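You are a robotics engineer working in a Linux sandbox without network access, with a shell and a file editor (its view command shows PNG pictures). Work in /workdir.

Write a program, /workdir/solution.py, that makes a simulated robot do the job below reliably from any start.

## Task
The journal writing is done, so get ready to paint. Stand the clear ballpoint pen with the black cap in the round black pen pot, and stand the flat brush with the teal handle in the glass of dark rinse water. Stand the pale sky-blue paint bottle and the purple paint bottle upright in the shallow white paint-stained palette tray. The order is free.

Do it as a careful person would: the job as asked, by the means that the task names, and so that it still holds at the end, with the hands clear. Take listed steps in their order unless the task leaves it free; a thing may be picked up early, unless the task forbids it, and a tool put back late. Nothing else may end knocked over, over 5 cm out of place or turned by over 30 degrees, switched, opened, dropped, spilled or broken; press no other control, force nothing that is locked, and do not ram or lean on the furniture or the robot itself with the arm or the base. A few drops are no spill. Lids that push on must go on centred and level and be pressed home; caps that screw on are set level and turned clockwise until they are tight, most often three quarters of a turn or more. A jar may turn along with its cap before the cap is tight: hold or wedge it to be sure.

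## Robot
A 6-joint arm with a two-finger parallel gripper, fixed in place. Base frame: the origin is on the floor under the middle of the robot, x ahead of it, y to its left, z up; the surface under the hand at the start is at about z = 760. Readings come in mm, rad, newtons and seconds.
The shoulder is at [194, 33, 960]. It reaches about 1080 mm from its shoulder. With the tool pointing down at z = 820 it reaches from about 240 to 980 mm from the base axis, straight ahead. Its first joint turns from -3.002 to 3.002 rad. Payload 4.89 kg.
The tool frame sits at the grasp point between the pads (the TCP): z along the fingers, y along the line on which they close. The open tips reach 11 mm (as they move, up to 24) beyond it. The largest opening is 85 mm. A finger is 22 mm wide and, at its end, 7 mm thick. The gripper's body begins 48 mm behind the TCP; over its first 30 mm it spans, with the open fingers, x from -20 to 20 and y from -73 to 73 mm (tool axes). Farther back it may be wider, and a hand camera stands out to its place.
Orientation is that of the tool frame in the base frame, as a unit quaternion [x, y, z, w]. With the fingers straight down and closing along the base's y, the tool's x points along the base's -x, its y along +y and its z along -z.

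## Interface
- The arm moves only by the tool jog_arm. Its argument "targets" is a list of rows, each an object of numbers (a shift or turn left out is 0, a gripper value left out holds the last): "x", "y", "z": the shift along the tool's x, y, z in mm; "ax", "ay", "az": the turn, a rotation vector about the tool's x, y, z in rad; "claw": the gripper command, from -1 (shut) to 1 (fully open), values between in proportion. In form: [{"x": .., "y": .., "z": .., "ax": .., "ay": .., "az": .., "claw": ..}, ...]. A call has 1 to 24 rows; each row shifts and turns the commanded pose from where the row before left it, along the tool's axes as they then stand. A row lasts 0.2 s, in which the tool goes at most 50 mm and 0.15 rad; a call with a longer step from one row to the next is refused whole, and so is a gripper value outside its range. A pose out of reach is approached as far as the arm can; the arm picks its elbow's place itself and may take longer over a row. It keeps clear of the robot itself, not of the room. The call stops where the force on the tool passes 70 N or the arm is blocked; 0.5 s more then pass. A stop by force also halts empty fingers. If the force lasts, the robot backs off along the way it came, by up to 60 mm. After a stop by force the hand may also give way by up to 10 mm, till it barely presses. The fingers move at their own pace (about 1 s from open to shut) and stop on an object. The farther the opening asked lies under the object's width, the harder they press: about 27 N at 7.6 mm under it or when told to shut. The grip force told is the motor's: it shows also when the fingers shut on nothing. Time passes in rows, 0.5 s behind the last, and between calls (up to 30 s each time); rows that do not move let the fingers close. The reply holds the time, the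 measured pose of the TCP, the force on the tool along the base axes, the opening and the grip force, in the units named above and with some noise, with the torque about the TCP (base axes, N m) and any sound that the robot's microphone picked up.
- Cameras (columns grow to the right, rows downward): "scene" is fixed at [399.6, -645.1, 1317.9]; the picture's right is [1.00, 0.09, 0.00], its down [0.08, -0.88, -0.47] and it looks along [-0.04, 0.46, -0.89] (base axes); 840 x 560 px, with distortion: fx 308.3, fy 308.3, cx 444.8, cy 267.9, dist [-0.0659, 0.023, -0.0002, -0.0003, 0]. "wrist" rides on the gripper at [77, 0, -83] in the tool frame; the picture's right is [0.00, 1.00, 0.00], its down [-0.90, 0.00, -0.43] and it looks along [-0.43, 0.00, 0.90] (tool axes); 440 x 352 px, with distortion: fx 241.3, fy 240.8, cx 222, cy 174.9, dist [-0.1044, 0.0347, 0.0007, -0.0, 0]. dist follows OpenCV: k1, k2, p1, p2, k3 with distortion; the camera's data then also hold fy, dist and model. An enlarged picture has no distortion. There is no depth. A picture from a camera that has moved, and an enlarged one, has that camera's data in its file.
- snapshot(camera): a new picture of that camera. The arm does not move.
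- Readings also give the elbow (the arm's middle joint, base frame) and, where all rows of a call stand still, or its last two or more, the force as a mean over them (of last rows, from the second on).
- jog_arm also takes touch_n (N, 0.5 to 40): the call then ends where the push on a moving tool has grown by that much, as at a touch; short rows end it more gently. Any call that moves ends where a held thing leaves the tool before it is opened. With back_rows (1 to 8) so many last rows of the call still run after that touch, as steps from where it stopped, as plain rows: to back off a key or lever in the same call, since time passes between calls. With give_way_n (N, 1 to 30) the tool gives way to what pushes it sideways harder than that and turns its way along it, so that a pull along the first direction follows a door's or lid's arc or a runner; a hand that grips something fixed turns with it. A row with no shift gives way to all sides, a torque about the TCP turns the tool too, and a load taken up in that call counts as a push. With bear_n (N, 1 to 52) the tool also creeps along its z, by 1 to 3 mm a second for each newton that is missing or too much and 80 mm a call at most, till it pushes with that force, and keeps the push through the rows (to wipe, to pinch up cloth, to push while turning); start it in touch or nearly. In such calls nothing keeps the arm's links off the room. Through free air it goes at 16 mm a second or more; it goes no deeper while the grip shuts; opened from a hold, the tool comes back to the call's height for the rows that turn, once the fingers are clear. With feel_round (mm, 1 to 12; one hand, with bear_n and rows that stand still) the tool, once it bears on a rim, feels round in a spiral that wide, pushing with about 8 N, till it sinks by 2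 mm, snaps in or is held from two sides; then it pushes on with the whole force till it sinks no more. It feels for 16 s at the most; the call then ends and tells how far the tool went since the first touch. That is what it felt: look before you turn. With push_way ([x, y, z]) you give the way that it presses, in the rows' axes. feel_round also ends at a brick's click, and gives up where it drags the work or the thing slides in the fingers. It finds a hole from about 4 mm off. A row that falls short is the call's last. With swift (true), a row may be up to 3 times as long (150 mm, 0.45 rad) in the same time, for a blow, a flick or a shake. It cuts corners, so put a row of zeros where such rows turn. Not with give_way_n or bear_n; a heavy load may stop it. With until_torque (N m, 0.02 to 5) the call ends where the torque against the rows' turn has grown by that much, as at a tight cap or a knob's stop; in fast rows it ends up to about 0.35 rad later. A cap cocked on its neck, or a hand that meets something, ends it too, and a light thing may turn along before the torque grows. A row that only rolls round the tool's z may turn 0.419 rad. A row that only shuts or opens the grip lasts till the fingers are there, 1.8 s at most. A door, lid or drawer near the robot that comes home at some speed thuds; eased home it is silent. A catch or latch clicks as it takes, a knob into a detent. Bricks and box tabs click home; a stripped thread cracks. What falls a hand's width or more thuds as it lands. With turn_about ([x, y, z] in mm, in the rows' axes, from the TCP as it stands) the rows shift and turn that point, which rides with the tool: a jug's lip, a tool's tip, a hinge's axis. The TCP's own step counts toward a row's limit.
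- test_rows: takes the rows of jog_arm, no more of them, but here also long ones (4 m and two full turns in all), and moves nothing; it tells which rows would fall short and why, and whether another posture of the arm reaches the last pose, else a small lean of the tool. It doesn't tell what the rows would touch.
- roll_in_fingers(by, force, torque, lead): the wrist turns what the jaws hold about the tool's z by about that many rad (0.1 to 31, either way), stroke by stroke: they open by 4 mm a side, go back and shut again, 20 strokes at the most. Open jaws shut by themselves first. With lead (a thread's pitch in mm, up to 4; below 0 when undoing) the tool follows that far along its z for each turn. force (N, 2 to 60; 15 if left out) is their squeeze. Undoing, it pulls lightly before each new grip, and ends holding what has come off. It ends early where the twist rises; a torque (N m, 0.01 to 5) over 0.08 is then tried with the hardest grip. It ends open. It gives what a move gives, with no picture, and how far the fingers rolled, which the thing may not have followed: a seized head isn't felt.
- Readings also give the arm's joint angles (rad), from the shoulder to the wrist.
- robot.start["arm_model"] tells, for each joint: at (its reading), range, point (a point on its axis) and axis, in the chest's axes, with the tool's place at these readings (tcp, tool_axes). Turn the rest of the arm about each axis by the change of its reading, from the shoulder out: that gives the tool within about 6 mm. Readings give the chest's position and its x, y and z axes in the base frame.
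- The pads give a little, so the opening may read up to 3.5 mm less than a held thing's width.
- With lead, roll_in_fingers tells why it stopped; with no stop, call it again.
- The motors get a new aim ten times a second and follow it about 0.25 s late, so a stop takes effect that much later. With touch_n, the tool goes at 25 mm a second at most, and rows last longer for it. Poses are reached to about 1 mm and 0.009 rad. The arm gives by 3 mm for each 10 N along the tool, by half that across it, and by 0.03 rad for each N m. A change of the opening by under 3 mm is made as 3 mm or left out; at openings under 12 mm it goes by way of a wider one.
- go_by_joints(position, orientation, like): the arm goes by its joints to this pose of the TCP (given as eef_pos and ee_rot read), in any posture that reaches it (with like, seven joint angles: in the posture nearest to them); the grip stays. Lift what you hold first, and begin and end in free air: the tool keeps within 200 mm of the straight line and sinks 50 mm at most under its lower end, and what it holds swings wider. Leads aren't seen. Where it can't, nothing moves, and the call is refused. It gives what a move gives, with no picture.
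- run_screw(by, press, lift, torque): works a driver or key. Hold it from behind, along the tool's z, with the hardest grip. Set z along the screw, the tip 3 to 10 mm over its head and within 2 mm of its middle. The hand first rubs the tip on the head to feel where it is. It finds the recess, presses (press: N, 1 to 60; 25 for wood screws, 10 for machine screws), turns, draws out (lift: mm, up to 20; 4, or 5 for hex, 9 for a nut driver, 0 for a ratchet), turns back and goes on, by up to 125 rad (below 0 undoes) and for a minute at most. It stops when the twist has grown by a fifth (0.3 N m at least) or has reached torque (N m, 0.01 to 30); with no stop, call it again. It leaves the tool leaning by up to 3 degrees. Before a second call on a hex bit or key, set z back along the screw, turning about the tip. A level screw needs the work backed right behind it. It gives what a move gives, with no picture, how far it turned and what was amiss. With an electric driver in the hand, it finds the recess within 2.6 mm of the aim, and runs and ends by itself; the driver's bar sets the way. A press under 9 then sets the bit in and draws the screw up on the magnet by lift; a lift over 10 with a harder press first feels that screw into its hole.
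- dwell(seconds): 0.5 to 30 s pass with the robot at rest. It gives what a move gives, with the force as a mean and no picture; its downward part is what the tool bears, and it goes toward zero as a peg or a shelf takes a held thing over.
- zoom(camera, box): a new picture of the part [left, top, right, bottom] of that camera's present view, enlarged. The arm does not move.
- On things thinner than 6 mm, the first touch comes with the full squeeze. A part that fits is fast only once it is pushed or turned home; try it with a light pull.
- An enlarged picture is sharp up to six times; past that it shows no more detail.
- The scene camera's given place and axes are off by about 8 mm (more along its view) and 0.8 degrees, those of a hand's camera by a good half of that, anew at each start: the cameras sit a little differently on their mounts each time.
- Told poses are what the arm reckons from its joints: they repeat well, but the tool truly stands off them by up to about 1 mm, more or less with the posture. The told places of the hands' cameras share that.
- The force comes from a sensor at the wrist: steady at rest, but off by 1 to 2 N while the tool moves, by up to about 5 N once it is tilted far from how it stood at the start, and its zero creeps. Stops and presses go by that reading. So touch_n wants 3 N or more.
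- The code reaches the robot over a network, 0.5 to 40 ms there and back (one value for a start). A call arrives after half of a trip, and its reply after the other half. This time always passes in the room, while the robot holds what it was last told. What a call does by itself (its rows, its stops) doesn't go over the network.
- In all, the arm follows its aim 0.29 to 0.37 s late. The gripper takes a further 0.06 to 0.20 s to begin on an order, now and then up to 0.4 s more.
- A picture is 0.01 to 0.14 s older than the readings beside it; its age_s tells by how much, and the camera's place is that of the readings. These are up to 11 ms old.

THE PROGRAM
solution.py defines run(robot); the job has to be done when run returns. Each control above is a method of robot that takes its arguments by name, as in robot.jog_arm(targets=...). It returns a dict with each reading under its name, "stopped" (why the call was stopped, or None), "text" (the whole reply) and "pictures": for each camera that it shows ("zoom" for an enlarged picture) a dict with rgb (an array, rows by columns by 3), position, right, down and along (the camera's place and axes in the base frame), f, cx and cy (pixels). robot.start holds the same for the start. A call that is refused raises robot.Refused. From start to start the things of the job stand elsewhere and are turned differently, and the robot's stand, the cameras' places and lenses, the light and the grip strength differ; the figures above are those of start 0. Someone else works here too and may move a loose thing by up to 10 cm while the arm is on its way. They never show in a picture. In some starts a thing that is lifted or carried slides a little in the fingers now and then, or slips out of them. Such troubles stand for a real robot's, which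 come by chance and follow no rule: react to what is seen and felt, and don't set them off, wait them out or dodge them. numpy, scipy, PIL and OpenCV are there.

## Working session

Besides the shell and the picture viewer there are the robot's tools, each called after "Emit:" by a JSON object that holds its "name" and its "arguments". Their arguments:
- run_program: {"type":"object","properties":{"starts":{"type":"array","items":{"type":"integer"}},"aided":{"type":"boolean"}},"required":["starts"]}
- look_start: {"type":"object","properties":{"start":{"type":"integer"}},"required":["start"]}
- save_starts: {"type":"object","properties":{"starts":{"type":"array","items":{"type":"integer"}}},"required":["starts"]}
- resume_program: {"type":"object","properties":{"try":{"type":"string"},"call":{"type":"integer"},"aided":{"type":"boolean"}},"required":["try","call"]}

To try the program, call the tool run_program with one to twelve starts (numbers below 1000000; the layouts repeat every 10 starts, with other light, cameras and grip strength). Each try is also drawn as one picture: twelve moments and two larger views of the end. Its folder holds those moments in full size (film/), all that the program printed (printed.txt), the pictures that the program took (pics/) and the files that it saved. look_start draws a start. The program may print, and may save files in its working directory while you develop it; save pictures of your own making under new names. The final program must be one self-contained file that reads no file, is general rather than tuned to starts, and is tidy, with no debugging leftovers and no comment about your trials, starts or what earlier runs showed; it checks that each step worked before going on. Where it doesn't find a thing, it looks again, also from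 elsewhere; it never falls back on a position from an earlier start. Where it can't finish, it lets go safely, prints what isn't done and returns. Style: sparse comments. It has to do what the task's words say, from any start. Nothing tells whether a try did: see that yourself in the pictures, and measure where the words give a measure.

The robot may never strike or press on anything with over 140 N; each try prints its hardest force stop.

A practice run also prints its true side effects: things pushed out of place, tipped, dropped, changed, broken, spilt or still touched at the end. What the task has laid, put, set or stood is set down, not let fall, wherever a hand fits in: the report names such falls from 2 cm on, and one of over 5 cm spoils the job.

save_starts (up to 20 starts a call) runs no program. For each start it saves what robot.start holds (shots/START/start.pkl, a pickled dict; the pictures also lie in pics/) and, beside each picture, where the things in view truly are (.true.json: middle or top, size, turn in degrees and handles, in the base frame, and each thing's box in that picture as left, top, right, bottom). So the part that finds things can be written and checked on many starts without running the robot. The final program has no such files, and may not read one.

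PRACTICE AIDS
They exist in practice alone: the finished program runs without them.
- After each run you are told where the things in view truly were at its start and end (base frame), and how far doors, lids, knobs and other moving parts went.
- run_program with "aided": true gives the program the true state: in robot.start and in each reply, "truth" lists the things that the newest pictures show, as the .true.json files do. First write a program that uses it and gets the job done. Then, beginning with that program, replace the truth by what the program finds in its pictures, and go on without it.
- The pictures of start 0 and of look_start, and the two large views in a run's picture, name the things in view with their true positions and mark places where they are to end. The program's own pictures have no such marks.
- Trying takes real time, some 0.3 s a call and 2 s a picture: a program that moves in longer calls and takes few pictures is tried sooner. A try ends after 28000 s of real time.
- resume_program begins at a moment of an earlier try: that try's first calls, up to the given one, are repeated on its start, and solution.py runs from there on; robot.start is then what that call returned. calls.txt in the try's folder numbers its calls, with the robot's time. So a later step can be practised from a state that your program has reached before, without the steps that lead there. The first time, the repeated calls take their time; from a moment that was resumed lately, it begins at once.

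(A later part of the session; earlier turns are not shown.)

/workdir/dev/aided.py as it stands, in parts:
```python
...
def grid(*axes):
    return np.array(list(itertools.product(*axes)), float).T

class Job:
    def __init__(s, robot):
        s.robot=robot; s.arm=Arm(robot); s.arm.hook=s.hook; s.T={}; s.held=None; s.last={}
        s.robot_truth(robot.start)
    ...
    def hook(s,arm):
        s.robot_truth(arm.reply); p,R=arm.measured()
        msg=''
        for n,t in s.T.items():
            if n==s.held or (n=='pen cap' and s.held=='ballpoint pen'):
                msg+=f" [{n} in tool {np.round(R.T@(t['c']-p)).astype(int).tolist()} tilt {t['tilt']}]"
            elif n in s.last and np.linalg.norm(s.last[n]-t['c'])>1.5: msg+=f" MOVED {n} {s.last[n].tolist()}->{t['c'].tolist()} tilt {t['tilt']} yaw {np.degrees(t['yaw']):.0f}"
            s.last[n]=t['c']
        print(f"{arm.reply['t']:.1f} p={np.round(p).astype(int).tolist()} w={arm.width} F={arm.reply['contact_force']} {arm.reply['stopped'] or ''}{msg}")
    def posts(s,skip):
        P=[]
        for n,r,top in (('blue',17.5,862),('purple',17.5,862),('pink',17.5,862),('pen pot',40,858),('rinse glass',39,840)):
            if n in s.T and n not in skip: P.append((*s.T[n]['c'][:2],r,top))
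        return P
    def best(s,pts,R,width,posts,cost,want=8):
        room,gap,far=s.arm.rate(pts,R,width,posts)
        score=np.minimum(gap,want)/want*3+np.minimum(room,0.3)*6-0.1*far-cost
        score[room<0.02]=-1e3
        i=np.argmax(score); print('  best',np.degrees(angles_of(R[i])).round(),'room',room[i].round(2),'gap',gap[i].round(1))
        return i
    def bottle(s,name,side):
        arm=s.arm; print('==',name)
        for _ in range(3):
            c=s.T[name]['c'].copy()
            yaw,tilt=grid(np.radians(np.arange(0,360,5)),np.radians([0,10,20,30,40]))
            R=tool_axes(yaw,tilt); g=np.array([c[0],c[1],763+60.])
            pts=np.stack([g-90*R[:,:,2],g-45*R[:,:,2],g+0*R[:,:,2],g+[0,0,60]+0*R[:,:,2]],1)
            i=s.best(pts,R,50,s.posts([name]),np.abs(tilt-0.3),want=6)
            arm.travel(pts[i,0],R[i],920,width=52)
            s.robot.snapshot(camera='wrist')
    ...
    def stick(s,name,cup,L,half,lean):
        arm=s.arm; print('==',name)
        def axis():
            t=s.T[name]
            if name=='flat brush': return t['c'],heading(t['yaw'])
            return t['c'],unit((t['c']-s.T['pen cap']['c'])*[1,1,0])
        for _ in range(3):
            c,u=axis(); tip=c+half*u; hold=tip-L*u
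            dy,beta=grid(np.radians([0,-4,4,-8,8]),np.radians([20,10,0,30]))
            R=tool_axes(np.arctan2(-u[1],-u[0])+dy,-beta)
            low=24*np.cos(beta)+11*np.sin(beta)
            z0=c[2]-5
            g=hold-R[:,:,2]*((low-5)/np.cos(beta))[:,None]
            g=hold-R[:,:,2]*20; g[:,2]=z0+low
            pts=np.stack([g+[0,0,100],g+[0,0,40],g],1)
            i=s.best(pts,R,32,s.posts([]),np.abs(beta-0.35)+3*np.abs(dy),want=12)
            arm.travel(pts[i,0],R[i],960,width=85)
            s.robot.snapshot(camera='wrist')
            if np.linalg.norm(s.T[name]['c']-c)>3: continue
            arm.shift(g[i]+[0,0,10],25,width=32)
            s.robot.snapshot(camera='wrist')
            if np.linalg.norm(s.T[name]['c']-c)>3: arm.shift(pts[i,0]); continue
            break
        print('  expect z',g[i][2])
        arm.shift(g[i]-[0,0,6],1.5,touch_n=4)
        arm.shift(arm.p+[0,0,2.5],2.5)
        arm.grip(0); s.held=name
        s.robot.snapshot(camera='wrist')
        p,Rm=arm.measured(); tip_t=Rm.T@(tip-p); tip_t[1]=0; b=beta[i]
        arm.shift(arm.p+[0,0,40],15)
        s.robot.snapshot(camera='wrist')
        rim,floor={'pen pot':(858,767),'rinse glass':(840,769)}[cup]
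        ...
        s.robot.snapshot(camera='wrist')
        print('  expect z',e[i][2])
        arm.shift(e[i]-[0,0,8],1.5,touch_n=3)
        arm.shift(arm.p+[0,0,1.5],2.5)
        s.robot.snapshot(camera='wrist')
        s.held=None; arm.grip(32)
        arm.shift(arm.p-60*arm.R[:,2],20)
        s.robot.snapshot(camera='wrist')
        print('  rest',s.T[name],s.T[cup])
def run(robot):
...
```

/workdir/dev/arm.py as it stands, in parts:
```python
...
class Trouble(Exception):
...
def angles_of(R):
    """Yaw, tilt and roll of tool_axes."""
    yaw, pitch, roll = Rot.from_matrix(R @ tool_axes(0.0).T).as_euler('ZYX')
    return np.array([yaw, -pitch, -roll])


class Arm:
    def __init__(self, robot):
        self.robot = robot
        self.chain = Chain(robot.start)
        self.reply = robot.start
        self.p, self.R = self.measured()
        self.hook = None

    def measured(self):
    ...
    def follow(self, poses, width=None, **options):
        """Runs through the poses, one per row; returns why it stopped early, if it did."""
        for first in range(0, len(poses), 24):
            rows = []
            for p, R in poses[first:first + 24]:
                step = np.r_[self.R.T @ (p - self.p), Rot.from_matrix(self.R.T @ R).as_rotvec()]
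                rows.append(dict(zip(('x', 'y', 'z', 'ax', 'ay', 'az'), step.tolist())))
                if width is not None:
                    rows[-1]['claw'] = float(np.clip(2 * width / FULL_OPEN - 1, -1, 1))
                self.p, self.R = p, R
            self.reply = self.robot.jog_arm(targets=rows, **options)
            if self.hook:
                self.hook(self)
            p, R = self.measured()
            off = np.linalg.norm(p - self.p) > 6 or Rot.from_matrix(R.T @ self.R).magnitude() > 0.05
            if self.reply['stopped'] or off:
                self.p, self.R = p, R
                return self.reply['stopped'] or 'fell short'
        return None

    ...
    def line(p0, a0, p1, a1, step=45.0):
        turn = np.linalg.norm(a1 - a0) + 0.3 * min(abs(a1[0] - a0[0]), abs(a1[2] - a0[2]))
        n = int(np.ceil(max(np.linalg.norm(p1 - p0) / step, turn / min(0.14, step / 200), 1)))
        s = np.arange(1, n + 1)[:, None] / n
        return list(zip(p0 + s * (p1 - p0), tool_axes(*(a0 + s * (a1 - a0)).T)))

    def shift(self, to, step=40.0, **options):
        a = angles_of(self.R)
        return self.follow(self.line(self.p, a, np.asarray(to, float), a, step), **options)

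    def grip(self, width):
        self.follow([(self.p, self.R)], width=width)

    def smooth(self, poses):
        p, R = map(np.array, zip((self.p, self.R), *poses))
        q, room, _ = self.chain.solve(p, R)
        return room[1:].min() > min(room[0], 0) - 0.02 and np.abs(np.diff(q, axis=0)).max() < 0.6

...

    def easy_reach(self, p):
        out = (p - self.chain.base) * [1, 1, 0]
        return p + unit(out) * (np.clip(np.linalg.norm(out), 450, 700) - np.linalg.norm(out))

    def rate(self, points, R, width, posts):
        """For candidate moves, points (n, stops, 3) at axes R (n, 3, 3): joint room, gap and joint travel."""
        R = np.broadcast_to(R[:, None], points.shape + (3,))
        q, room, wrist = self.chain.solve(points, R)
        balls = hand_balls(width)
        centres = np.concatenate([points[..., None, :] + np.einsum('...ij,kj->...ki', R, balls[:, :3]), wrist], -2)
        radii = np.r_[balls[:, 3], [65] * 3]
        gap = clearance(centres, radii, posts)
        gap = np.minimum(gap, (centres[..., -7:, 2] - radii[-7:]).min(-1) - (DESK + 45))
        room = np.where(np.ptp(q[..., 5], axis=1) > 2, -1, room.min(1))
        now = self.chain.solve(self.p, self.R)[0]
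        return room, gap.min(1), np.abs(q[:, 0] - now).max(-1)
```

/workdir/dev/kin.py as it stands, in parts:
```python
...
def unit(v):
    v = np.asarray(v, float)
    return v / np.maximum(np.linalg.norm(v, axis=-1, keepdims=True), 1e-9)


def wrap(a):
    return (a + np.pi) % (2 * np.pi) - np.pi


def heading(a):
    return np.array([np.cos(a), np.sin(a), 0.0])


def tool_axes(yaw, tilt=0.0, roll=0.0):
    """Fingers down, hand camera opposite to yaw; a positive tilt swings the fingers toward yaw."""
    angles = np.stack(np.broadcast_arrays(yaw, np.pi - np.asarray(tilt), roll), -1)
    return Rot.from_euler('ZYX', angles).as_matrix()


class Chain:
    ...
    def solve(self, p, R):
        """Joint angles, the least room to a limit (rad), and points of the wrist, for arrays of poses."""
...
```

```bash
cd /workdir; python3 - <<'EOF'
import pickle,re,numpy as np
from scipy.optimize import differential_evolution
out=pickle.load(open('dev/mast.pkl','rb'))
ok=[];bad=[]
for s,r,z,tilt,Q,txt in out:
    m=re.search(r'\(row (\d+): ([^;]*)',txt)
    if not m: ok+=Q; continue
    k=int(m.group(1))-1
    if 'meet' not in m.group(2): ok+=Q[:k]; continue
    ok+=Q[:k]; bad.append(Q[k])
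ok=np.array(ok);bad=np.array(bad); print(len(ok),len(bad))
def gap(q,x):
    mx,my,top,re_,lat,rf,ru=x
    o=np.stack([np.cos(q[:,0]),np.sin(q[:,0]),0*q[:,0]],1); n=np.cross([0,0,1],o); up=np.array([0,0,1.])
    b=np.array([60,0,960.]); U=425*(o*np.sin(q[:,1:2])+up*np.cos(q[:,1:2])); F=392*(o*np.sin(q[:,1:2]+q[:,2:3])+up*np.cos(q[:,1:2]+q[:,2:3]))
    P=[b+U+lat*n,b+U+70*n,b+U+135*n]+[b+U+s*F for s in (.12,.25,.4,.55)]+[b+s*U+135*n for s in (.6,.8)]
    rad=np.array([re_]*3+[rf]*4+[ru]*2)
    P=np.stack(P,1)
    d=np.hypot(np.hypot(P[...,0]-mx,P[...,1]-my),np.maximum(P[...,2]-top,0))-rad
    return d.min(1)
okn=ok[(ok[:,0]<-1.6)|(ok[:,0]>0.5)]
def cost(x): return np.maximum(gap(bad,x),0).sum()*10+np.maximum(-gap(okn,x),0).sum()
r=differential_evolution(cost,[(-110,-70),(-195,-155),(1200,1600),(50,140),(-60,30),(40,120),(40,120)],seed=0,maxiter=60,popsize=12)
print(r.x.round(),r.fun); g=gap(bad,r.x); print(np.sort(g)[-12:].round(), np.sort(gap(okn,r.x))[:40].round())
print(bad[np.argsort(g)[-5:]].round(2)); print(okn[np.argsort(gap(okn,r.x))[:8]].round(2))
EOF
```

```text
3681 284
[ -92. -155. 1322.  114.   20.  120.  120.] 54010.793673887834
[113. 115. 118. 118. 120. 123. 128. 129. 132. 133. 136. 154.] [-44. -44. -44. -43. -43. -42. -42. -42. -42. -41. -40. -39. -38. -38.
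 -37. -37. -37. -36. -36. -35. -35. -34. -34. -33. -33. -33. -33. -32.
 -31. -31. -31. -31. -31. -30. -29. -29. -29. -28. -28. -28.]
[[ 2.21  0.92  0.75  1.46  1.6  -0.16]
 [-2.1  -0.63  2.14  1.68  1.48 -0.5 ]
 [ 2.21  0.95  0.28  1.22  1.57 -0.16]
 [ 2.22  0.98  0.64  1.58  1.58 -0.16]
 [ 2.22  1.14  0.42  1.28  1.61 -0.15]]
[[-2.    0.19  2.23  2.68  1.49 -0.29]
 [-1.99  0.03  2.07  2.1   1.57 -0.29]
 [-1.99  0.22  2.19  2.55  1.53 -0.28]
 [-2.    0.19  1.73  2.19  1.51 -0.23]
 [-2.   -0.04  1.97  2.21  1.49 -0.28]
 [-1.98  0.22  2.14  2.33  1.58 -0.28]
 [-1.98  0.    1.88  1.92  1.56 -0.28]
 [-1.98  0.    1.88  1.89  1.57 -0.28]]
```

```bash
cd /workdir && python3 - <<'EOF'
s=open('dev/arm.py').read()
a=s.index("    def smooth(self"); b=s.index("    def easy_reach")
s=s[:a]+'''    def allows(self, poses):
        """Whether the arm can run through the poses in its posture without meeting the robot's body."""
        p, R = map(np.array, zip((self.p, self.R), *poses))
        q, room, _ = self.chain.solve(p, R)
        if room[1:].min() < min(room[0], 0) - 0.02 or np.abs(np.diff(q, axis=0)).max() > 0.6:
            return False
        if np.abs(q[:, 0]).max() < 1.5 and q[:, 1].min() > 0:
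            return True
        picks = np.unique(np.linspace(0, len(poses), 25).round().astype(int))
        rows = [row_between(p[i], R[i], p[j], R[j]) for i, j in zip(picks, picks[1:])]
        return 'would fall short' not in self.robot.test_rows(targets=rows)

    def route(self, p, R, height, step=45.0, then=()):
        """Poses that lead to a pose by way of the given height, turning whichever way the wrist allows."""
        a0, a1 = angles_of(self.R), angles_of(R)
        top0, top1 = (np.array([v[0], v[1], max(v[2], height)]) for v in (self.p, p))
        cut = unit((top1 - top0) * [1, 1, 0]) * min(70, np.linalg.norm(top1 - top0) / 3)
        turn = wrap(a1[0] - a0[0])
        onward = [pose for A, B in zip([p, *then], then) for pose in self.line(A, a1, B, a1)]
        for slant, via in ((0, ()), (1, ()), (0, (0.5,)), (1, (0.25, 0.5, 0.75))):
            for way in (turn, turn - np.sign(turn) * 2 * np.pi):
                a1[0] = a0[0] + way
                middle = [(self.easy_reach(top0 + s * (top1 - top0)), np.array([a0[0] + s * way, 0, 0])) for s in via]
                stops = [(self.p, a0), (top0 + slant * cut, a0), *middle, (top1 - slant * cut, a1), (p, a1)]
                poses = [pose for A, B in zip(stops, stops[1:]) if np.abs(np.r_[A[0] - B[0], A[1] - B[1]]).max() > 1e-3
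                         for pose in self.line(*A, *B, step)] or [(p, R)]
                if self.allows(poses + onward):
                    return poses
        return None

    def travel(self, p, R, height, step=45.0, **options):
        poses = self.route(p, R, height, step)
        if poses is None:
            raise Trouble('no way for the arm')
        return self.follow(poses, **options)

'''+s[b:]
s=s.replace('''                step = np.r_[self.R.T @ (p - self.p), Rot.from_matrix(self.R.T @ R).as_rotvec()]
                rows.append(dict(zip(('x', 'y', 'z', 'ax', 'ay', 'az'), step.tolist())))
''','''                rows.append(row_between(self.p, self.R, p, R))
''').replace('''class Arm:''','''def row_between(p0, R0, p1, R1):
    step = np.r_[R0.T @ (p1 - p0), Rot.from_matrix(R0.T @ R1).as_rotvec()]
    return dict(zip(('x', 'y', 'z', 'ax', 'ay', 'az'), step.tolist()))


class Arm:''')
s=s.replace("        now = self.chain.solve(self.p, self.R)[0]\n        return room, gap.min(1), np.abs(q[:, 0] - now).max(-1)","        now = self.chain.solve(self.p, self.R)[0]\n        strain = 0.1 * np.abs(q[:, 0] - now).max(-1) + 12 * np.maximum(np.abs(q[..., 0]).max(1) - 1.8, 0) + 3 * np.maximum(-q[..., 1].min(1) - 0.25, 0)\n        return room, gap.min(1), strain")
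open('dev/arm.py','w').write(s)
s=open('dev/aided.py').read()
s=s.replace("-0.1*far-cost","-far-cost").replace("def best(s,pts,R,width,posts,cost,want=8):","def best(s,pts,R,width,posts,cost,want=8,height=940):")
s=s.replace("        i=np.argmax(score); print(","        for i in np.argsort(-score)[:30]:\n            if s.arm.route(pts[i,0],R[i],height,then=list(pts[i,1:])): break\n        print(").replace("R[i],960,","R[i],940,")
s=s.replace("dy,beta=grid(np.radians([0,-4,4,-8,8]),np.radians([20,10,0,30]))","dy,beta=grid(np.radians([0,-4,4,-8,8]),np.radians([20,10,0,30]))")
s=s.replace("""{arm.reply['stopped'] or ''}{msg}")""","""{(arm.reply['stopped'] or '').replace('the force on the tool changed by as much as was asked','TOUCH').split('; the commanded')[0]}{msg} {arm.reply.get('sound','')}",file=s.f,flush=True)""").replace("s.robot=robot;","s.f=open('log.txt','w'); s.robot=robot;")
s=s.replace("print('==',name)","print('==',name,file=s.f)").replace("print('  best'","s.say('  best'").replace("print('  expect","s.say('  expect").replace("print('  rest'","s.say('  rest'")
s=s.replace("    def posts(s","    def say(s,*a): print(*a,file=s.f,flush=True)\n    def posts(s")
open('dev/aided.py','w').write(s)
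EOF
cat > solution.py <<'EOF'
import sys; sys.path.insert(0,'/workdir/dev')
from aided import run
EOF
```

```text
(no output)
```

Emit:
{"name": "run_program", "arguments": {"starts": [10,21,32,43,54,67], "aided": true}}

```text
start 10: the program ran to its end; ended at 97 s after 90 calls; force stops 0; side effects: none; picture: runs/008_start10/film.png
truly, at the start (base frame, mm): ballpoint pen middle [363.0, -661.0, 768.0], turned -175.0 degrees; pen pot middle [161.0, -467.0, 809.0], turned -179.0 degrees; flat brush middle [14.0, -586.0, 765.0], turned 49.0 degrees; rinse glass middle [424.0, -341.0, 800.0], turned 29.0 degrees; paint bottle middle [867.0, -438.0, 807.0], turned 37.0 degrees; palette tray top [606.0, -57.0, 764.0], turned -112.0 degrees; paint bottle middle [869.0, -473.0, 807.0], turned -73.0 degrees
truly, at the end (base frame, mm): ballpoint pen middle [157.0, -472.0, 823.0], turned -166.0 degrees; pen pot middle [161.0, -467.0, 809.0], turned -179.0 degrees; flat brush middle [419.0, -373.0, 844.0], turned 81.0 degrees; rinse glass middle [424.0, -341.0, 800.0], turned 29.0 degrees; paint bottle middle [593.0, -92.0, 808.0], turned -2.0 degrees; paint bottle middle [621.0, -21.0, 808.0], turned -98.0 degrees; pen cap middle [132.0, -503.0, 879.0], turned -166.0 degrees
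truly, parts that move: blue paint flip lid turns from 0 (shut) to 150 (open) degrees: -0 at the start, -0 to 0.1 on the way, -0 at the end; purple paint flip lid turns from 0 (shut) to 150 (open) degrees: -0 at the start, -0 to -0 on the way, -0 at the end; pink paint flip lid turns from 0 (shut) to 150 (open) degrees: -0 at the start, -0 to -0 on the way, -0 at the end; pink clip jaw turns from 0 (shut) to 34 (open) degrees: 11.9 at the start, 11.9 to 11.9 on the way, 11.9 at the end; journal front pages turns from 0 (shut) to 183 (open) degrees: 180.8 at the start, 180.8 to 180.8 on the way, 180.8 at the end; written journal page turns from 0 (shut) to 181 (open) degrees: -0 at the start, -0 to -0 on the way, -0 at the end; stamp case lid turns from 0 (shut) to 175 (open) degrees: -0 at the start, -0 to -0 on the way, -0 at the end; blank journal page turns from 0 (shut) to 181 (open) degrees: -0 at the start, -0 to -0 on the way, -0 at the end

start 21: the program ran to its end; ended at 104 s after 87 calls; force stops 0; side effects: none; picture: runs/008_start21/film.png
truly, at the start (base frame, mm): ballpoint pen middle [327.0, -696.0, 768.0], turned -175.0 degrees; pen pot middle [45.0, -702.0, 809.0], turned -79.0 degrees; flat brush middle [148.0, -469.0, 765.0], turned -25.0 degrees; rinse glass middle [385.0, -358.0, 800.0], turned -10.0 degrees; paint bottle middle [832.0, -474.0, 807.0], turned 37.0 degrees; palette tray top [574.0, -59.0, 764.0], turned 139.0 degrees; paint bottle middle [833.0, -508.0, 807.0], turned -73.0 degrees
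truly, at the end (base frame, mm): ballpoint pen middle [40.0, -706.0, 822.0], turned -144.0 degrees; pen pot middle [45.0, -702.0, 809.0], turned -79.0 degrees; flat brush middle [372.0, -387.0, 844.0], turned 66.0 degrees; rinse glass middle [385.0, -358.0, 800.0], turned -10.0 degrees; paint bottle middle [546.0, -32.0, 808.0], turned 2.0 degrees; palette tray top [574.0, -59.0, 764.0], turned 139.0 degrees; paint bottle middle [603.0, -86.0, 808.0], turned 117.0 degrees; pen cap middle [10.0, -733.0, 877.0], turned -144.0 degrees; kraft art board middle [90.0, -875.0, 761.0], turned -42.0 degrees; paint towel middle [298.0, -834.0, 774.0], its own corners [[329.0, -726.0, 766.0], [318.0, -728.0, 772.0], [307.0, -720.0, 776.0], [332.0, -731.0, 783.0]], 27% lying open; wooden stamp middle [-10.0, -1008.0, 773.0], turned -138.0 degrees; wooden stamp middle [43.0, -1061.0, 773.0], turned -131.0 degrees
truly, parts that move: blue paint flip lid turns from 0 (shut) to 150 (open) degrees: -0 at the start, -0 to -0 on the way, -0 at the end; purple paint flip lid turns from 0 (shut) to 150 (open) degrees: -0 at the start, -0 to 0.1 on the way, 0 at the end; pink paint flip lid turns from 0 (shut) to 150 (open) degrees: -0 at the start, -0 to -0 on the way, -0 at the end; pink clip jaw turns from 0 (shut) to 34 (open) degrees: 11.9 at the start, 11.9 to 11.9 on the way, 11.9 at the end; journal front pages turns from 0 (shut) to 183 (open) degrees: 180.8 at the start, 180.8 to 180.8 on the way, 180.8 at the end; written journal page turns from 0 (shut) to 181 (open) degrees: -0 at the start, -0 to -0 on the way, -0 at the end; stamp case lid turns from 0 (shut) to 175 (open) degrees: -0 at the start, -0 to -0 on the way, -0 at the end; blank journal page turns from 0 (shut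) to 181 (open) degrees: -0 at the start, -0 to -0 on the way, -0 at the end

start 32: the program ran to its end; ended at 100 s after 82 calls; force stops 0; side effects: none; picture: runs/008_start32/film.png
truly, at the start (base frame, mm): ballpoint pen middle [724.0, -261.0, 768.0], turned -130.0 degrees; pen pot middle [455.0, -536.0, 809.0], turned 73.0 degrees; flat brush middle [494.0, -277.0, 765.0], turned -173.0 degrees; rinse glass middle [417.0, -156.0, 800.0], turned 94.0 degrees; paint bottle middle [923.0, 253.0, 807.0], turned 82.0 degrees; palette tray top [449.0, 186.0, 764.0], turned -106.0 degrees; paint bottle middle [948.0, 230.0, 807.0], turned -28.0 degrees; palette tray middle [449.0, 186.0, 769.0], turned -106.0 degrees; pebble picture offcut middle [650.0, 315.0, 764.0], its own corners [[632.0, 327.0, 764.0], [629.0, 311.0, 764.0], [668.0, 303.0, 763.0], [671.0, 319.0, 764.0]], 100% lying open; cream paper sheet middle [692.0, 363.0, 763.0], its own corners [[621.0, 427.0, 763.0], [614.0, 307.0, 763.0], [763.0, 298.0, 763.0], [771.0, 418.0, 763.0]], 100% lying open; night picture middle [705.0, 359.0, 764.0], its own corners [[685.0, 393.0, 764.0], [675.0, 334.0, 764.0], [724.0, 326.0, 764.0], [735.0, 385.0, 764.0]], 100% lying open; tree picture middle [747.0, 342.0, 765.0], its own corners [[772.0, 412.0, 764.0], [673.0, 335.0, 764.0], [721.0, 272.0, 763.0], [820.0, 348.0, 766.0]], 100% lying open
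truly, at the end (base frame, mm): ballpoint pen middle [713.0, -257.0, 768.0], turned -41.0 degrees; pen pot middle [455.0, -536.0, 809.0], turned 73.0 degrees; flat brush middle [516.0, -254.0, 765.0], turned -173.0 degrees; rinse glass middle [417.0, -156.0, 800.0], turned 94.0 degrees; paint bottle middle [438.0, 148.0, 808.0], turned 8.0 degrees; paint bottle middle [461.0, 225.0, 808.0], turned -93.0 degrees; kraft art board middle [682.0, -555.0, 761.0], turned 3.0 degrees; pen cap middle [667.0, -308.0, 770.0], turned -41.0 degrees; wooden stamp middle [705.0, -720.0, 773.0], turned -93.0 degrees; paint towel middle [800.0, -379.0, 774.0], its own corners [[746.0, -281.0, 766.0], [740.0, -290.0, 772.0], [727.0, -292.0, 776.0], [752.0, -282.0, 783.0]], 27% lying open
truly, parts that move: blue paint flip lid turns from 0 (shut) to 150 (open) degrees: -0 at the start, -0 to 0.2 on the way, -0 at the end; purple paint flip lid turns from 0 (shut) to 150 (open) degrees: -0 at the start, -0 to 0.1 on the way, 0 at the end; pink paint flip lid turns from 0 (shut) to 150 (open) degrees: -0 at the start, -0 to -0 on the way, -0 at the end; pink clip jaw turns from 0 (shut) to 34 (open) degrees: 11.9 at the start, 11.9 to 11.9 on the way, 11.9 at the end; journal front pages turns from 0 (shut) to 183 (open) degrees: 180.8 at the start, 180.8 to 180.8 on the way, 180.8 at the end; written journal page turns from 0 (shut) to 181 (open) degrees: -0 at the start, -0 to -0 on the way, -0 at the end; stamp case lid turns from 0 (shut) to 175 (open) degrees: -0 at the start, -0 to -0 on the way, -0 at the end; blank journal page turns from 0 (shut) to 181 (open) degrees: -0 at the start, -0 to -0 on the way, -0 at the end

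start 43: the program ran to its end; ended at 97 s after 88 calls; force stops 0; side effects: none; picture: runs/008_start43/film.png
truly, at the start (base frame, mm): ballpoint pen middle [674.0, -311.0, 768.0], turned -130.0 degrees; pen pot middle [538.0, -468.0, 811.0], turned 95.0 degrees; flat brush middle [337.0, -472.0, 765.0], turned 104.0 degrees; rinse glass middle [511.0, -118.0, 800.0], turned 75.0 degrees; paint bottle middle [873.0, 203.0, 807.0], turned 82.0 degrees; palette tray top [382.0, 81.0, 764.0], turned 80.0 degrees; paint bottle middle [898.0, 180.0, 807.0], turned -28.0 degrees; pebble picture offcut middle [600.0, 265.0, 764.0], its own corners [[582.0, 277.0, 764.0], [579.0, 261.0, 764.0], [618.0, 253.0, 763.0], [621.0, 269.0, 764.0]], 100% lying open; cream paper sheet middle [642.0, 313.0, 763.0], its own corners [[571.0, 377.0, 763.0], [564.0, 257.0, 763.0], [713.0, 248.0, 763.0], [721.0, 368.0, 763.0]], 100% lying open; night picture middle [655.0, 309.0, 764.0], its own corners [[635.0, 343.0, 764.0], [625.0, 284.0, 764.0], [674.0, 276.0, 764.0], [685.0, 335.0, 764.0]], 100% lying open; tree picture middle [697.0, 292.0, 765.0], its own corners [[722.0, 362.0, 764.0], [623.0, 285.0, 764.0], [671.0, 222.0, 763.0], [770.0, 298.0, 766.0]], 100% lying open; lake picture middle [748.0, 296.0, 765.0], its own corners [[755.0, 353.0, 764.0], [692.0, 282.0, 764.0], [740.0, 239.0, 764.0], [804.0, 309.0, 764.0]], 100% lying open; grey paper scrap middle [753.0, 295.0, 764.0], its own corners [[721.0, 347.0, 764.0], [715.0, 247.0, 764.0], [785.0, 243.0, 764.0], [791.0, 343.0, 764.0]], 100% lying open; palette tray middle [382.0, 81.0, 769.0], turned 80.0 degrees; blue paint flip lid middle [873.0, 203.0, 859.0], turned to -0.0 degrees (shut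 0.0, open 150.0); white paper sheet middle [778.0, 297.0, 763.0], its own corners [[735.0, 376.0, 763.0], [701.0, 251.0, 764.0], [821.0, 217.0, 763.0], [856.0, 343.0, 763.0]], 100% lying open
truly, at the end (base frame, mm): ballpoint pen middle [534.0, -474.0, 824.0], turned -95.0 degrees; pen pot middle [538.0, -468.0, 811.0], turned 95.0 degrees; flat brush middle [522.0, -148.0, 845.0], turned 112.0 degrees; rinse glass middle [511.0, -118.0, 800.0], turned 74.0 degrees; paint bottle middle [375.0, 42.0, 808.0], turned 137.0 degrees; pen cap middle [529.0, -513.0, 880.0], turned -95.0 degrees; kraft art board middle [632.0, -605.0, 761.0], turned 3.0 degrees; paint towel middle [750.0, -429.0, 774.0], its own corners [[696.0, -331.0, 766.0], [690.0, -340.0, 772.0], [677.0, -342.0, 776.0], [702.0, -332.0, 783.0]], 27% lying open; wooden stamp middle [655.0, -770.0, 773.0], turned -93.0 degrees; written journal page middle [812.0, -188.0, 775.0], turned to -0.0 degrees (shut 0.0, open 181.0); art journal middle [815.0, -189.0, 769.0], turned -61.0 degrees; cling stamp middle [887.0, -304.0, 769.0], turned -90.0 degrees; wooden stamp middle [730.0, -770.0, 773.0], turned -86.0 degrees
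truly, parts that move: blue paint flip lid turns from 0 (shut) to 150 (open) degrees: -0 at the start, -0 to 0.2 on the way, -0 at the end; purple paint flip lid turns from 0 (shut) to 150 (open) degrees: -0 at the start, -0 to 0.1 on the way, 0 at the end; pink paint flip lid turns from 0 (shut) to 150 (open) degrees: -0 at the start, -0 to -0 on the way, -0 at the end; journal front pages turns from 0 (shut) to 183 (open) degrees: 180.8 at the start, 180.8 to 180.8 on the way, 180.8 at the end; pink clip jaw turns from 0 (shut) to 34 (open) degrees: 11.9 at the start, 11.9 to 11.9 on the way, 11.9 at the end; written journal page turns from 0 (shut) to 181 (open) degrees: -0 at the start, -0 to -0 on the way, -0 at the end; stamp case lid turns from 0 (shut) to 175 (open) degrees: -0 at the start, -0 to -0 on the way, -0 at the end; blank journal page turns from 0 (shut) to 181 (open) degrees: -0 at the start, -0 to -0 on the way, -0 at the end

start 54: the program ran to its end; ended at 100 s after 85 calls; force stops 0; side effects: none; picture: runs/008_start54/film.png
truly, at the start (base frame, mm): ballpoint pen middle [363.0, -661.0, 768.0], turned -175.0 degrees; pen pot middle [87.0, -699.0, 809.0], turned 104.0 degrees; flat brush middle [81.0, -558.0, 765.0], turned 49.0 degrees; rinse glass middle [270.0, -349.0, 800.0], turned 21.0 degrees; paint bottle middle [867.0, -438.0, 807.0], turned 37.0 degrees; palette tray top [625.0, -34.0, 764.0], turned -84.0 degrees; paint bottle middle [869.0, -473.0, 807.0], turned -73.0 degrees; pen cap middle [294.0, -669.0, 769.0], turned -175.0 degrees
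truly, at the end (base frame, mm): ballpoint pen middle [83.0, -703.0, 822.0], turned -141.0 degrees; pen pot middle [87.0, -699.0, 809.0], turned 104.0 degrees; flat brush middle [239.0, -355.0, 844.0], turned 10.0 degrees; rinse glass middle [270.0, -349.0, 800.0], turned 21.0 degrees; paint bottle middle [630.0, -71.0, 808.0], turned 8.0 degrees; paint bottle middle [621.0, 4.0, 808.0], turned -88.0 degrees; pen cap middle [54.0, -731.0, 877.0], turned -141.0 degrees; kraft art board middle [125.0, -839.0, 761.0], turned -42.0 degrees; paint towel middle [333.0, -798.0, 774.0], its own corners [[364.0, -690.0, 766.0], [353.0, -693.0, 772.0], [343.0, -685.0, 776.0], [368.0, -696.0, 783.0]], 27% lying open; wooden stamp middle [25.0, -972.0, 773.0], turned -138.0 degrees; wooden stamp middle [78.0, -1025.0, 773.0], turned -131.0 degrees
truly, parts that move: blue paint flip lid turns from 0 (shut) to 150 (open) degrees: -0 at the start, -0 to 0.1 on the way, -0 at the end; purple paint flip lid turns from 0 (shut) to 150 (open) degrees: -0 at the start, -0 to -0 on the way, -0 at the end; pink paint flip lid turns from 0 (shut) to 150 (open) degrees: -0 at the start, -0 to -0 on the way, -0 at the end; pink clip jaw turns from 0 (shut) to 34 (open) degrees: 11.9 at the start, 11.9 to 11.9 on the way, 11.9 at the end; journal front pages turns from 0 (shut) to 183 (open) degrees: 180.8 at the start, 180.8 to 180.8 on the way, 180.8 at the end; written journal page turns from 0 (shut) to 181 (open) degrees: -0 at the start, -0 to -0 on the way, -0 at the end; stamp case lid turns from 0 (shut) to 175 (open) degrees: -0 at the start, -0 to -0 on the way, -0 at the end; blank journal page turns from 0 (shut) to 181 (open) degrees: -0 at the start, -0 to -0 on the way, -0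 at the end

start 67: the program ran to its end; ended at 101 s after 88 calls; force stops 0; side effects: none; picture: runs/008_start67/film.png
truly, at the start (base frame, mm): ballpoint pen middle [624.0, -261.0, 768.0], turned -130.0 degrees; pen pot middle [384.0, -568.0, 809.0], turned -1.0 degrees; flat brush middle [298.0, -370.0, 765.0], turned -75.0 degrees; rinse glass middle [348.0, -79.0, 800.0], turned 60.0 degrees; paint bottle middle [823.0, 253.0, 807.0], turned 82.0 degrees; palette tray top [386.0, 229.0, 764.0], turned -82.0 degrees; paint bottle middle [849.0, 230.0, 807.0], turned -28.0 degrees; pebble picture offcut middle [550.0, 315.0, 764.0], its own corners [[532.0, 327.0, 764.0], [529.0, 311.0, 764.0], [568.0, 303.0, 763.0], [571.0, 319.0, 764.0]], 100% lying open; cream paper sheet middle [592.0, 362.0, 763.0], its own corners [[521.0, 427.0, 763.0], [514.0, 307.0, 763.0], [663.0, 298.0, 763.0], [671.0, 418.0, 763.0]], 100% lying open; night picture middle [605.0, 359.0, 764.0], its own corners [[585.0, 393.0, 764.0], [575.0, 334.0, 764.0], [624.0, 325.0, 764.0], [635.0, 384.0, 764.0]], 100% lying open; tree picture middle [647.0, 342.0, 765.0], its own corners [[672.0, 411.0, 764.0], [573.0, 335.0, 764.0], [622.0, 272.0, 763.0], [721.0, 348.0, 766.0]], 100% lying open; palette tray middle [386.0, 229.0, 769.0], turned -82.0 degrees; lake picture middle [698.0, 346.0, 765.0], its own corners [[705.0, 403.0, 764.0], [642.0, 332.0, 764.0], [690.0, 289.0, 764.0], [754.0, 359.0, 764.0]], 100% lying open; grey paper scrap middle [703.0, 345.0, 764.0], its own corners [[671.0, 396.0, 764.0], [665.0, 297.0, 764.0], [735.0, 293.0, 764.0], [741.0, 393.0, 764.0]], 100% lying open; white art board middle [605.0, 580.0, 761.0], turned -4.0 degrees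; white paper sheet middle [728.0, 347.0, 763.0], its own corners [[686.0, 426.0, 763.0], [651.0, 301.0, 764.0], [771.0, 267.0, 763.0], [806.0, 392.0, 763.0]], 100% lying open
truly, at the end (base frame, mm): ballpoint pen middle [378.0, -573.0, 822.0], turned -43.0 degrees; pen pot middle [384.0, -568.0, 809.0], turned -1.0 degrees; flat brush middle [321.0, -97.0, 844.0], turned 39.0 degrees; rinse glass middle [348.0, -79.0, 800.0], turned 60.0 degrees; paint bottle middle [391.0, 192.0, 808.0], turned 38.0 degrees; palette tray top [386.0, 229.0, 764.0], turned -82.0 degrees; paint bottle middle [381.0, 268.0, 808.0], turned -54.0 degrees; pen cap middle [362.0, -608.0, 879.0], turned -43.0 degrees; kraft art board middle [582.0, -555.0, 761.0], turned 3.0 degrees; wooden stamp middle [605.0, -720.0, 773.0], turned -93.0 degrees; wooden stamp middle [680.0, -720.0, 773.0], turned -86.0 degrees; paint towel middle [700.0, -379.0, 774.0], its own corners [[645.0, -281.0, 766.0], [640.0, -290.0, 772.0], [627.0, -292.0, 776.0], [652.0, -282.0, 783.0]], 27% lying open; wooden stamp middle [655.0, -790.0, 773.0], turned -84.0 degrees
truly, parts that move: blue paint flip lid turns from 0 (shut) to 150 (open) degrees: -0 at the start, -0 to 0.1 on the way, -0 at the end; purple paint flip lid turns from 0 (shut) to 150 (open) degrees: -0 at the start, -0 to 0.1 on the way, -0 at the end; pink paint flip lid turns from 0 (shut) to 150 (open) degrees: -0 at the start, -0 to -0 on the way, -0 at the end; pink clip jaw turns from 0 (shut) to 34 (open) degrees: 11.9 at the start, 11.9 to 11.9 on the way, 11.9 at the end; journal front pages turns from 0 (shut) to 183 (open) degrees: 180.8 at the start, 180.8 to 180.8 on the way, 180.8 at the end; written journal page turns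 from 0 (shut) to 181 (open) degrees: -0 at the start, -0 to -0 on the way, -0 at the end; blank journal page turns from 0 (shut) to 181 (open) degrees: -0 at the start, -0 to -0 on the way, -0 at the end
```

```bash
cd /workdir/runs; sed -n '/flat brush$/,$p' 008_start32/log.txt | cut -c1-210 | sed 's/ballpoint //g;s/F=\[[^]]*\]//' | grep -v "^$" | head -36; for d in 008_start{10,21,32,43,54,67}; do echo $d; python3 - $d <<'EOF'
import re,sys
last={}
for l in open(sys.argv[1]+'/log.txt'):
    for n,x,y,z in re.findall(r'\[(\w[\w ]*) in tool \[(-?\d+), (-?\d+), (-?\d+)\]',l):
        v=(int(x),int(y),int(z))
        if n in last and max(abs(a-b) for a,b in zip(v,last[n]))>2 and max(map(abs,last[n]))<90: print('   ',l.split()[0],n,last[n],v)
        last[n]=v
    if 'MOVED' in l and 'pen cap' not in l and 'w=3' not in l: print('   ',re.sub(r'F=\[[^]]*\]','',l)[:170].strip())
EOF
done
```

```text
== flat brush
  best [  7. -20.   0.] room 0.67 gap 36.2
48.6 p=[521, -274, 886] w=85.1   
50.1 p=[522, -274, 796] w=31.7   
  expect z 786.3148444754441
52.7 p=[522, -274, 786] w=31.7  stopped in row 10: TOUCH 
53.5 p=[522, -274, 788] w=31.7   
55.0 p=[522, -274, 788] w=8.8   
56.3 p=[522, -274, 828] w=8.8   [flat brush in tool [19, 0, 31] tilt 0] 
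  best [50. 40. -0.] room 0.41 gap 28.8
57.7 p=[521, -273, 933] w=0.0  stopped in row 5: the held thing left the tool [flat brush in tool [-55, 20, 158] tilt 158] 
60.8 p=[445, -123, 963] w=0.0   [flat brush in tool [-119, -139, 167] tilt 158] 
62.3 p=[431, -139, 907] w=0.0   [flat brush in tool [-115, -125, 108] tilt 158] 
  expect z 891.5156527448173
66.2 p=[432, -139, 884] w=0.0   [flat brush in tool [-106, -125, 88] tilt 158] 
67.0 p=[431, -139, 886] w=0.0   [flat brush in tool [-107, -125, 90] tilt 158] 
68.5 p=[431, -139, 886] w=31.9   
69.8 p=[452, -136, 942] w=31.9   
  rest {'c': array([ 516., -254.,  765.]), 'yaw': np.float64(-3.01941960595019), 'tilt': 158} {'c': array([ 417., -156.,  800.]), 'yaw': np.float64(1.6406094968746698), 'tilt': 0}
== pen
  best [-129.  -20.   -0.] room 0.64 gap 39.2
74.3 p=[683, -314, 890] w=84.7   
75.8 p=[683, -314, 800] w=32.3   
  expect z 789.3148444754441
78.4 p=[682, -314, 789] w=32.3  stopped in row 10: TOUCH 
79.3 p=[682, -314, 791] w=32.3   
80.5 p=[682, -314, 791] w=12.8   
81.9 p=[682, -314, 832] w=0.0  stopped in row 3: the held thing left the tool [pen in tool [38, -11, 81] tilt 89] [pen cap in tool [-25, -16, 56] tilt 89] 
  best [-100.   41.   -0.] room 0.58 gap 19.6
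86.0 p=[446, -584, 1016] w=0.0   [pen in tool [441, 206, -53] tilt 89] [pen cap in tool [396, 170, -17] tilt 89] 
87.1 p=[446, -583, 991] w=0.0   [pen in tool [424, 205, -74] tilt 89] [pen cap in tool [379, 169, -37] tilt 89] 
89.0 p=[451, -559, 915] w=0.0   [pen in tool [355, 205, -115] tilt 89] [pen cap in tool [310, 168, -78] tilt 89] 
  expect z 900.1852268057521
92.8 p=[451, -559, 892] w=0.0   [pen in tool [340, 205, -132] tilt 89] [pen cap in tool [295, 168, -95] tilt 89] 
93.7 p=[451, -559, 893] w=0.0   [pen in tool [341, 205, -131] tilt 89] [pen cap in tool [296, 168, -94] tilt 89] 
95.2 p=[451, -559, 893] w=31.9   
008_start10
    51.8 p=[-1, -600, 785] w=9.6   MOVED flat brush [14.0, -586.0, 765.0]->[12.0, -585.0, 765.0] tilt 8 yaw 48
008_start21
008_start32
    21.9 p=[438, 150, 824] w=54.8   MOVED blue [438.0, 150.0, 808.0]->[438.0, 148.0, 808.0] tilt 0 yaw 8
    57.7 flat brush (19, 0, 31) (-55, 20, 158)
    86.0 ballpoint pen (38, -11, 81) (441, 206, -53)
    86.0 pen cap (-25, -16, 56) (396, 170, -17)
008_start43
    54.7 p=[342, -498, 788] w=8.3   MOVED flat brush [337.0, -472.0, 765.0]->[334.0, -473.0, 765.0] tilt 21 yaw 104
008_start54
008_start67
    56.9 p=[290, -345, 788] w=8.5   MOVED flat brush [298.0, -370.0, 765.0]->[301.0, -370.0, 765.0] tilt 20 yaw -68
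```

```bash
cd /workdir; grep "in tool" runs/008_start32/log.txt | head -14 | sed 's/F=\[[^]]*\]//' | cut -c1-110; cat > solution.py <<'EOF'
import sys; sys.path.insert(0,'/workdir/dev')
from aided import *
def run(robot):
    s=Job(robot); arm=s.arm
    for name,L,half in (('flat brush',120,100),('ballpoint pen',132,72)):
      for k in range(4):
        t=s.T[name]; c=t['c']
        u=heading(t['yaw']) if name=='flat brush' else unit((c-s.T['pen cap']['c'])*[1,1,0])
        hold=c+(half-L)*u; beta=np.radians(20 if k%2==0 else 0)
        R=tool_axes(np.arctan2(-u[1],-u[0]),-beta)
        g=hold-R[:,2]*20; g[2]=c[2]-5+24*np.cos(beta)+11*np.sin(beta)
        s.say('==',name,k)
        arm.hook=None
        arm.travel(g+[0,0,10],R,900,width=32)
        arm.shift(g-[0,0,6],1.5,touch_n=4); arm.shift(arm.p+[0,0,2.],2.5); arm.hook=s.hook; arm.grip(0); s.held=name
        p=arm.p.copy()
        for d in ([0,0,15],[0,0,50],[0,0,100],[0,0,150],[60,0,150],[-60,0,150],[60,0,150],[-60,0,150],[0,0,150],[0,0,60],[0,0,2]):
            if arm.shift(p+d,25) or arm.width<2: break
        s.held=None; arm.grip(32); arm.shift(arm.p+[0,0,20])
EOF
```

```text
10.8 p=[922, 252, 882] w=34.1   [blue in tool [5, 0, 14] tilt 0] 
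12.1 p=[922, 252, 933] w=34.1   [blue in tool [6, 0, 15] tilt 0] 
16.2 p=[438, 150, 934] w=33.2   [blue in tool [5, 0, 14] tilt 2] 
17.6 p=[438, 149, 850] w=33.2   [blue in tool [5, 0, 15] tilt 2] 
20.7 p=[438, 150, 824] w=33.2  stopped in row 12: TOUCH [blue in tool [5, 0, 15] tilt 1] 
31.2 p=[949, 228, 883] w=34.8   [purple in tool [7, 0, 14] tilt 0] 
32.5 p=[950, 227, 932] w=34.8   [purple in tool [8, 0, 14] tilt 0] 
36.5 p=[460, 222, 934] w=34.8   [purple in tool [8, 0, 14] tilt 0] 
38.0 p=[460, 222, 849] w=34.8   [purple in tool [8, 0, 13] tilt 0] 
41.1 p=[460, 223, 823] w=34.8  stopped in row 13: TOUCH [purple in tool [8, 0, 13] tilt 0] 
56.3 p=[522, -274, 828] w=8.8   [flat brush in tool [19, 0, 31] tilt 0] 
57.7 p=[521, -273, 933] w=0.0  stopped in row 5: the held thing left the tool [flat brush in tool [-55, 20, 15
60.8 p=[445, -123, 963] w=0.0   [flat brush in tool [-119, -139, 167] tilt 158] 
62.3 p=[431, -139, 907] w=0.0   [flat brush in tool [-115, -125, 108] tilt 158] 
```

Emit:
{"name": "run_program", "arguments": {"starts": [32], "aided": true}}

```text
start 32: the program ran to its end; ended at 143 s after 101 calls; force stops 0; side effects: none; picture: runs/009_start32/film.png
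truly, at the start (base frame, mm): ballpoint pen middle [724.0, -261.0, 768.0], turned -130.0 degrees; pen pot middle [455.0, -536.0, 809.0], turned 73.0 degrees; flat brush middle [494.0, -277.0, 765.0], turned -173.0 degrees; rinse glass middle [417.0, -156.0, 800.0], turned 94.0 degrees; paint bottle middle [923.0, 253.0, 807.0], turned 82.0 degrees; palette tray top [449.0, 186.0, 764.0], turned -106.0 degrees; paint bottle middle [948.0, 230.0, 807.0], turned -28.0 degrees; palette tray middle [449.0, 186.0, 769.0], turned -106.0 degrees; pebble picture offcut middle [650.0, 315.0, 764.0], its own corners [[632.0, 327.0, 764.0], [629.0, 311.0, 764.0], [668.0, 303.0, 763.0], [671.0, 319.0, 764.0]], 100% lying open; cream paper sheet middle [692.0, 363.0, 763.0], its own corners [[621.0, 427.0, 763.0], [614.0, 307.0, 763.0], [763.0, 298.0, 763.0], [771.0, 418.0, 763.0]], 100% lying open; night picture middle [705.0, 359.0, 764.0], its own corners [[685.0, 393.0, 764.0], [675.0, 334.0, 764.0], [724.0, 326.0, 764.0], [735.0, 385.0, 764.0]], 100% lying open; tree picture middle [747.0, 342.0, 765.0], its own corners [[772.0, 412.0, 764.0], [673.0, 335.0, 764.0], [721.0, 272.0, 763.0], [820.0, 348.0, 766.0]], 100% lying open
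truly, at the end (base frame, mm): ballpoint pen middle [667.0, -307.0, 768.0], turned -36.0 degrees; pen pot middle [455.0, -536.0, 809.0], turned 73.0 degrees; flat brush middle [462.0, -208.0, 765.0], turned 175.0 degrees; rinse glass middle [417.0, -156.0, 800.0], turned 94.0 degrees; paint bottle middle [923.0, 253.0, 807.0], turned 82.0 degrees; palette tray top [449.0, 186.0, 764.0], turned -106.0 degrees; paint bottle middle [948.0, 230.0, 807.0], turned -28.0 degrees; pen cap middle [626.0, -362.0, 769.0], turned -36.0 degrees; paint towel middle [800.0, -379.0, 774.0], its own corners [[746.0, -281.0, 766.0], [740.0, -290.0, 772.0], [727.0, -292.0, 776.0], [752.0, -282.0, 783.0]], 27% lying open; kraft art board middle [682.0, -555.0, 761.0], turned 3.0 degrees; written journal page middle [862.0, -138.0, 775.0], turned to -0.0 degrees (shut 0.0, open 181.0); art journal middle [865.0, -139.0, 769.0], turned -61.0 degrees; wooden stamp middle [705.0, -720.0, 773.0], turned -93.0 degrees; journal front pages middle [798.0, -20.0, 771.0], turned to 180.8 degrees (shut 0.0, open 183.0); stamp case lid middle [1010.0, -301.0, 784.0], turned to -0.0 degrees (shut 0.0, open 175.0); heat tool middle [925.0, -600.0, 784.0], turned -152.0 degrees
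truly, parts that move: written journal page turns from 0 (shut) to 181 (open) degrees: -0 at the start, -0 to -0 on the way, -0 at the end; journal front pages turns from 0 (shut) to 183 (open) degrees: 180.8 at the start, 180.8 to 180.8 on the way, 180.8 at the end; stamp case lid turns from 0 (shut) to 175 (open) degrees: -0 at the start, -0 to -0 on the way, -0 at the end
```

```bash
cd /workdir; sed 's/F=\[[^]]*\]//;s/ballpoint //g;s/\[pen in tool[^]]*\][^]]*\]//;s/flat brush in tool//;s/MOVED.*//' runs/009_start32/log.txt | cut -c1-120 | grep -v "w=3[12]"
```

```text
== flat brush 0
8.5 p=[520, -274, 788] w=0.0   
9.4 p=[520, -274, 803] w=0.0   [ [27, 70, 50] tilt 22] 
== flat brush 1
18.8 p=[489, -210, 785] w=8.8   
19.7 p=[489, -210, 800] w=8.8   [ [20, 0, 20] tilt 22] 
20.8 p=[489, -210, 835] w=8.8   [ [20, -1, 20] tilt 22] 
21.9 p=[489, -211, 886] w=8.8   [ [20, 0, 21] tilt 22] 
22.9 p=[489, -210, 936] w=8.8   [ [22, -1, 21] tilt 22] 
24.2 p=[549, -210, 935] w=8.8   [ [22, 0, 20] tilt 22] 
25.9 p=[429, -210, 936] w=8.8   [ [23, 0, 21] tilt 22] 
27.5 p=[548, -210, 935] w=8.8   [ [24, 0, 21] tilt 22] 
29.2 p=[429, -210, 936] w=8.8   [ [23, 0, 21] tilt 22] 
30.4 p=[489, -210, 936] w=8.8   [ [23, 0, 22] tilt 22] 
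31.9 p=[489, -210, 846] w=8.8   [ [25, 0, 22] tilt 23] 
33.2 p=[488, -210, 788] w=8.8   [ [25, -1, 22] tilt 23] 
== flat brush 2
42.6 p=[490, -210, 788] w=8.4   
43.5 p=[490, -210, 803] w=8.4   [ [17, -1, 31] tilt 23] 
44.6 p=[490, -210, 838] w=8.4   [ [17, -1, 30] tilt 23] 
45.6 p=[490, -210, 888] w=8.4   [ [17, -1, 31] tilt 23] 
46.7 p=[490, -210, 938] w=8.4   [ [18, 0, 31] tilt 23] 
48.0 p=[550, -209, 938] w=8.4   [ [17, -1, 31] tilt 23] 
49.6 p=[429, -209, 938] w=8.4   [ [18, -1, 31] tilt 23] 
51.3 p=[550, -208, 937] w=8.4   [ [17, 0, 31] tilt 23] 
53.0 p=[429, -209, 938] w=8.4   [ [18, 0, 31] tilt 23] 
54.2 p=[490, -209, 938] w=8.4   [ [17, 0, 31] tilt 23] 
55.7 p=[489, -209, 848] w=8.4   [ [18, 0, 31] tilt 23] 
57.0 p=[489, -210, 790] w=8.4   [ [18, -1, 31] tilt 23] 
== flat brush 3
66.3 p=[482, -210, 786] w=8.8   
67.2 p=[481, -210, 800] w=8.8   [ [19, 0, 20] tilt 23] 
68.3 p=[481, -209, 835] w=8.8   [ [19, 0, 21] tilt 23] 
69.3 p=[481, -210, 885] w=8.8   [ [19, 0, 21] tilt 23] 
70.4 p=[481, -209, 936] w=8.8   [ [19, 0, 21] tilt 23] 
71.7 p=[541, -209, 936] w=8.8   [ [19, 0, 21] tilt 23] 
73.3 p=[421, -210, 935] w=8.8   [ [19, 0, 21] tilt 23] 
75.0 p=[541, -209, 936] w=8.8   [ [19, -1, 21] tilt 23] 
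76.7 p=[421, -210, 935] w=8.8   [ [19, 0, 21] tilt 23] 
77.9 p=[482, -210, 935] w=8.8   [ [19, 0, 21] tilt 23] 
79.4 p=[482, -210, 845] w=8.8   [ [20, 0, 21] tilt 23] 
80.7 p=[482, -209, 787] w=8.8   [ [19, -1, 21] tilt 23] 
== pen 0
92.3 p=[682, -312, 791] w=12.8   
93.2 p=[682, -312, 806] w=12.8    [pen cap in tool [-9, 0, 19] tilt 89] 
94.2 p=[682, -312, 841] w=12.8    [pen cap in tool [-9, 0, 20] tilt 89] 
95.6 p=[682, -312, 891] w=0.0  stopped in row 2: the held thing left the tool  [pen cap in tool [-99, 32, 93] tilt 89] 
== pen 1
104.6 p=[676, -374, 789] w=11.7   
105.5 p=[676, -374, 803] w=10.8    [pen cap in tool [-9, 1, 29] tilt 87] 
106.0 p=[676, -374, 809] w=0.0  stopped in row 1: the held thing left the tool  [pen cap in tool [-10, 3, 40] tilt 89] 
== pen 2
115.6 p=[675, -382, 791] w=11.7   
116.5 p=[675, -382, 806] w=11.7    [pen cap in tool [-10, 0, 20] tilt 89] 
117.7 p=[674, -382, 841] w=0.0  stopped in row 2: the held thing left the tool  [pen cap in tool [-31, -50, 64] tilt 89]
== pen 3
126.8 p=[632, -354, 789] w=11.7   
127.7 p=[632, -355, 803] w=11.7    [pen cap in tool [-8, 0, 18] tilt 89] 
128.8 p=[632, -354, 839] w=11.7    [pen cap in tool [-8, 0, 19] tilt 89] 
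129.8 p=[632, -355, 888] w=11.7    [pen cap in tool [-8, 0, 18] tilt 89] 
130.9 p=[632, -354, 938] w=11.7    [pen cap in tool [-8, 0, 18] tilt 89] 
132.2 p=[692, -355, 938] w=11.7    [pen cap in tool [-9, -1, 18] tilt 89] 
133.8 p=[571, -355, 938] w=11.7    [pen cap in tool [-8, -1, 19] tilt 89] 
135.5 p=[692, -355, 938] w=11.7    [pen cap in tool [-9, 0, 19] tilt 89] 
137.2 p=[571, -355, 938] w=11.7    [pen cap in tool [-9, 0, 19] tilt 89] 
138.4 p=[632, -355, 938] w=11.7    [pen cap in tool [-8, 0, 19] tilt 89] 
139.9 p=[632, -355, 848] w=11.7    [pen cap in tool [-9, 0, 19] tilt 89] 
141.2 p=[631, -355, 791] w=11.7    [pen cap in tool [-9, 0, 19] tilt 89] 
```

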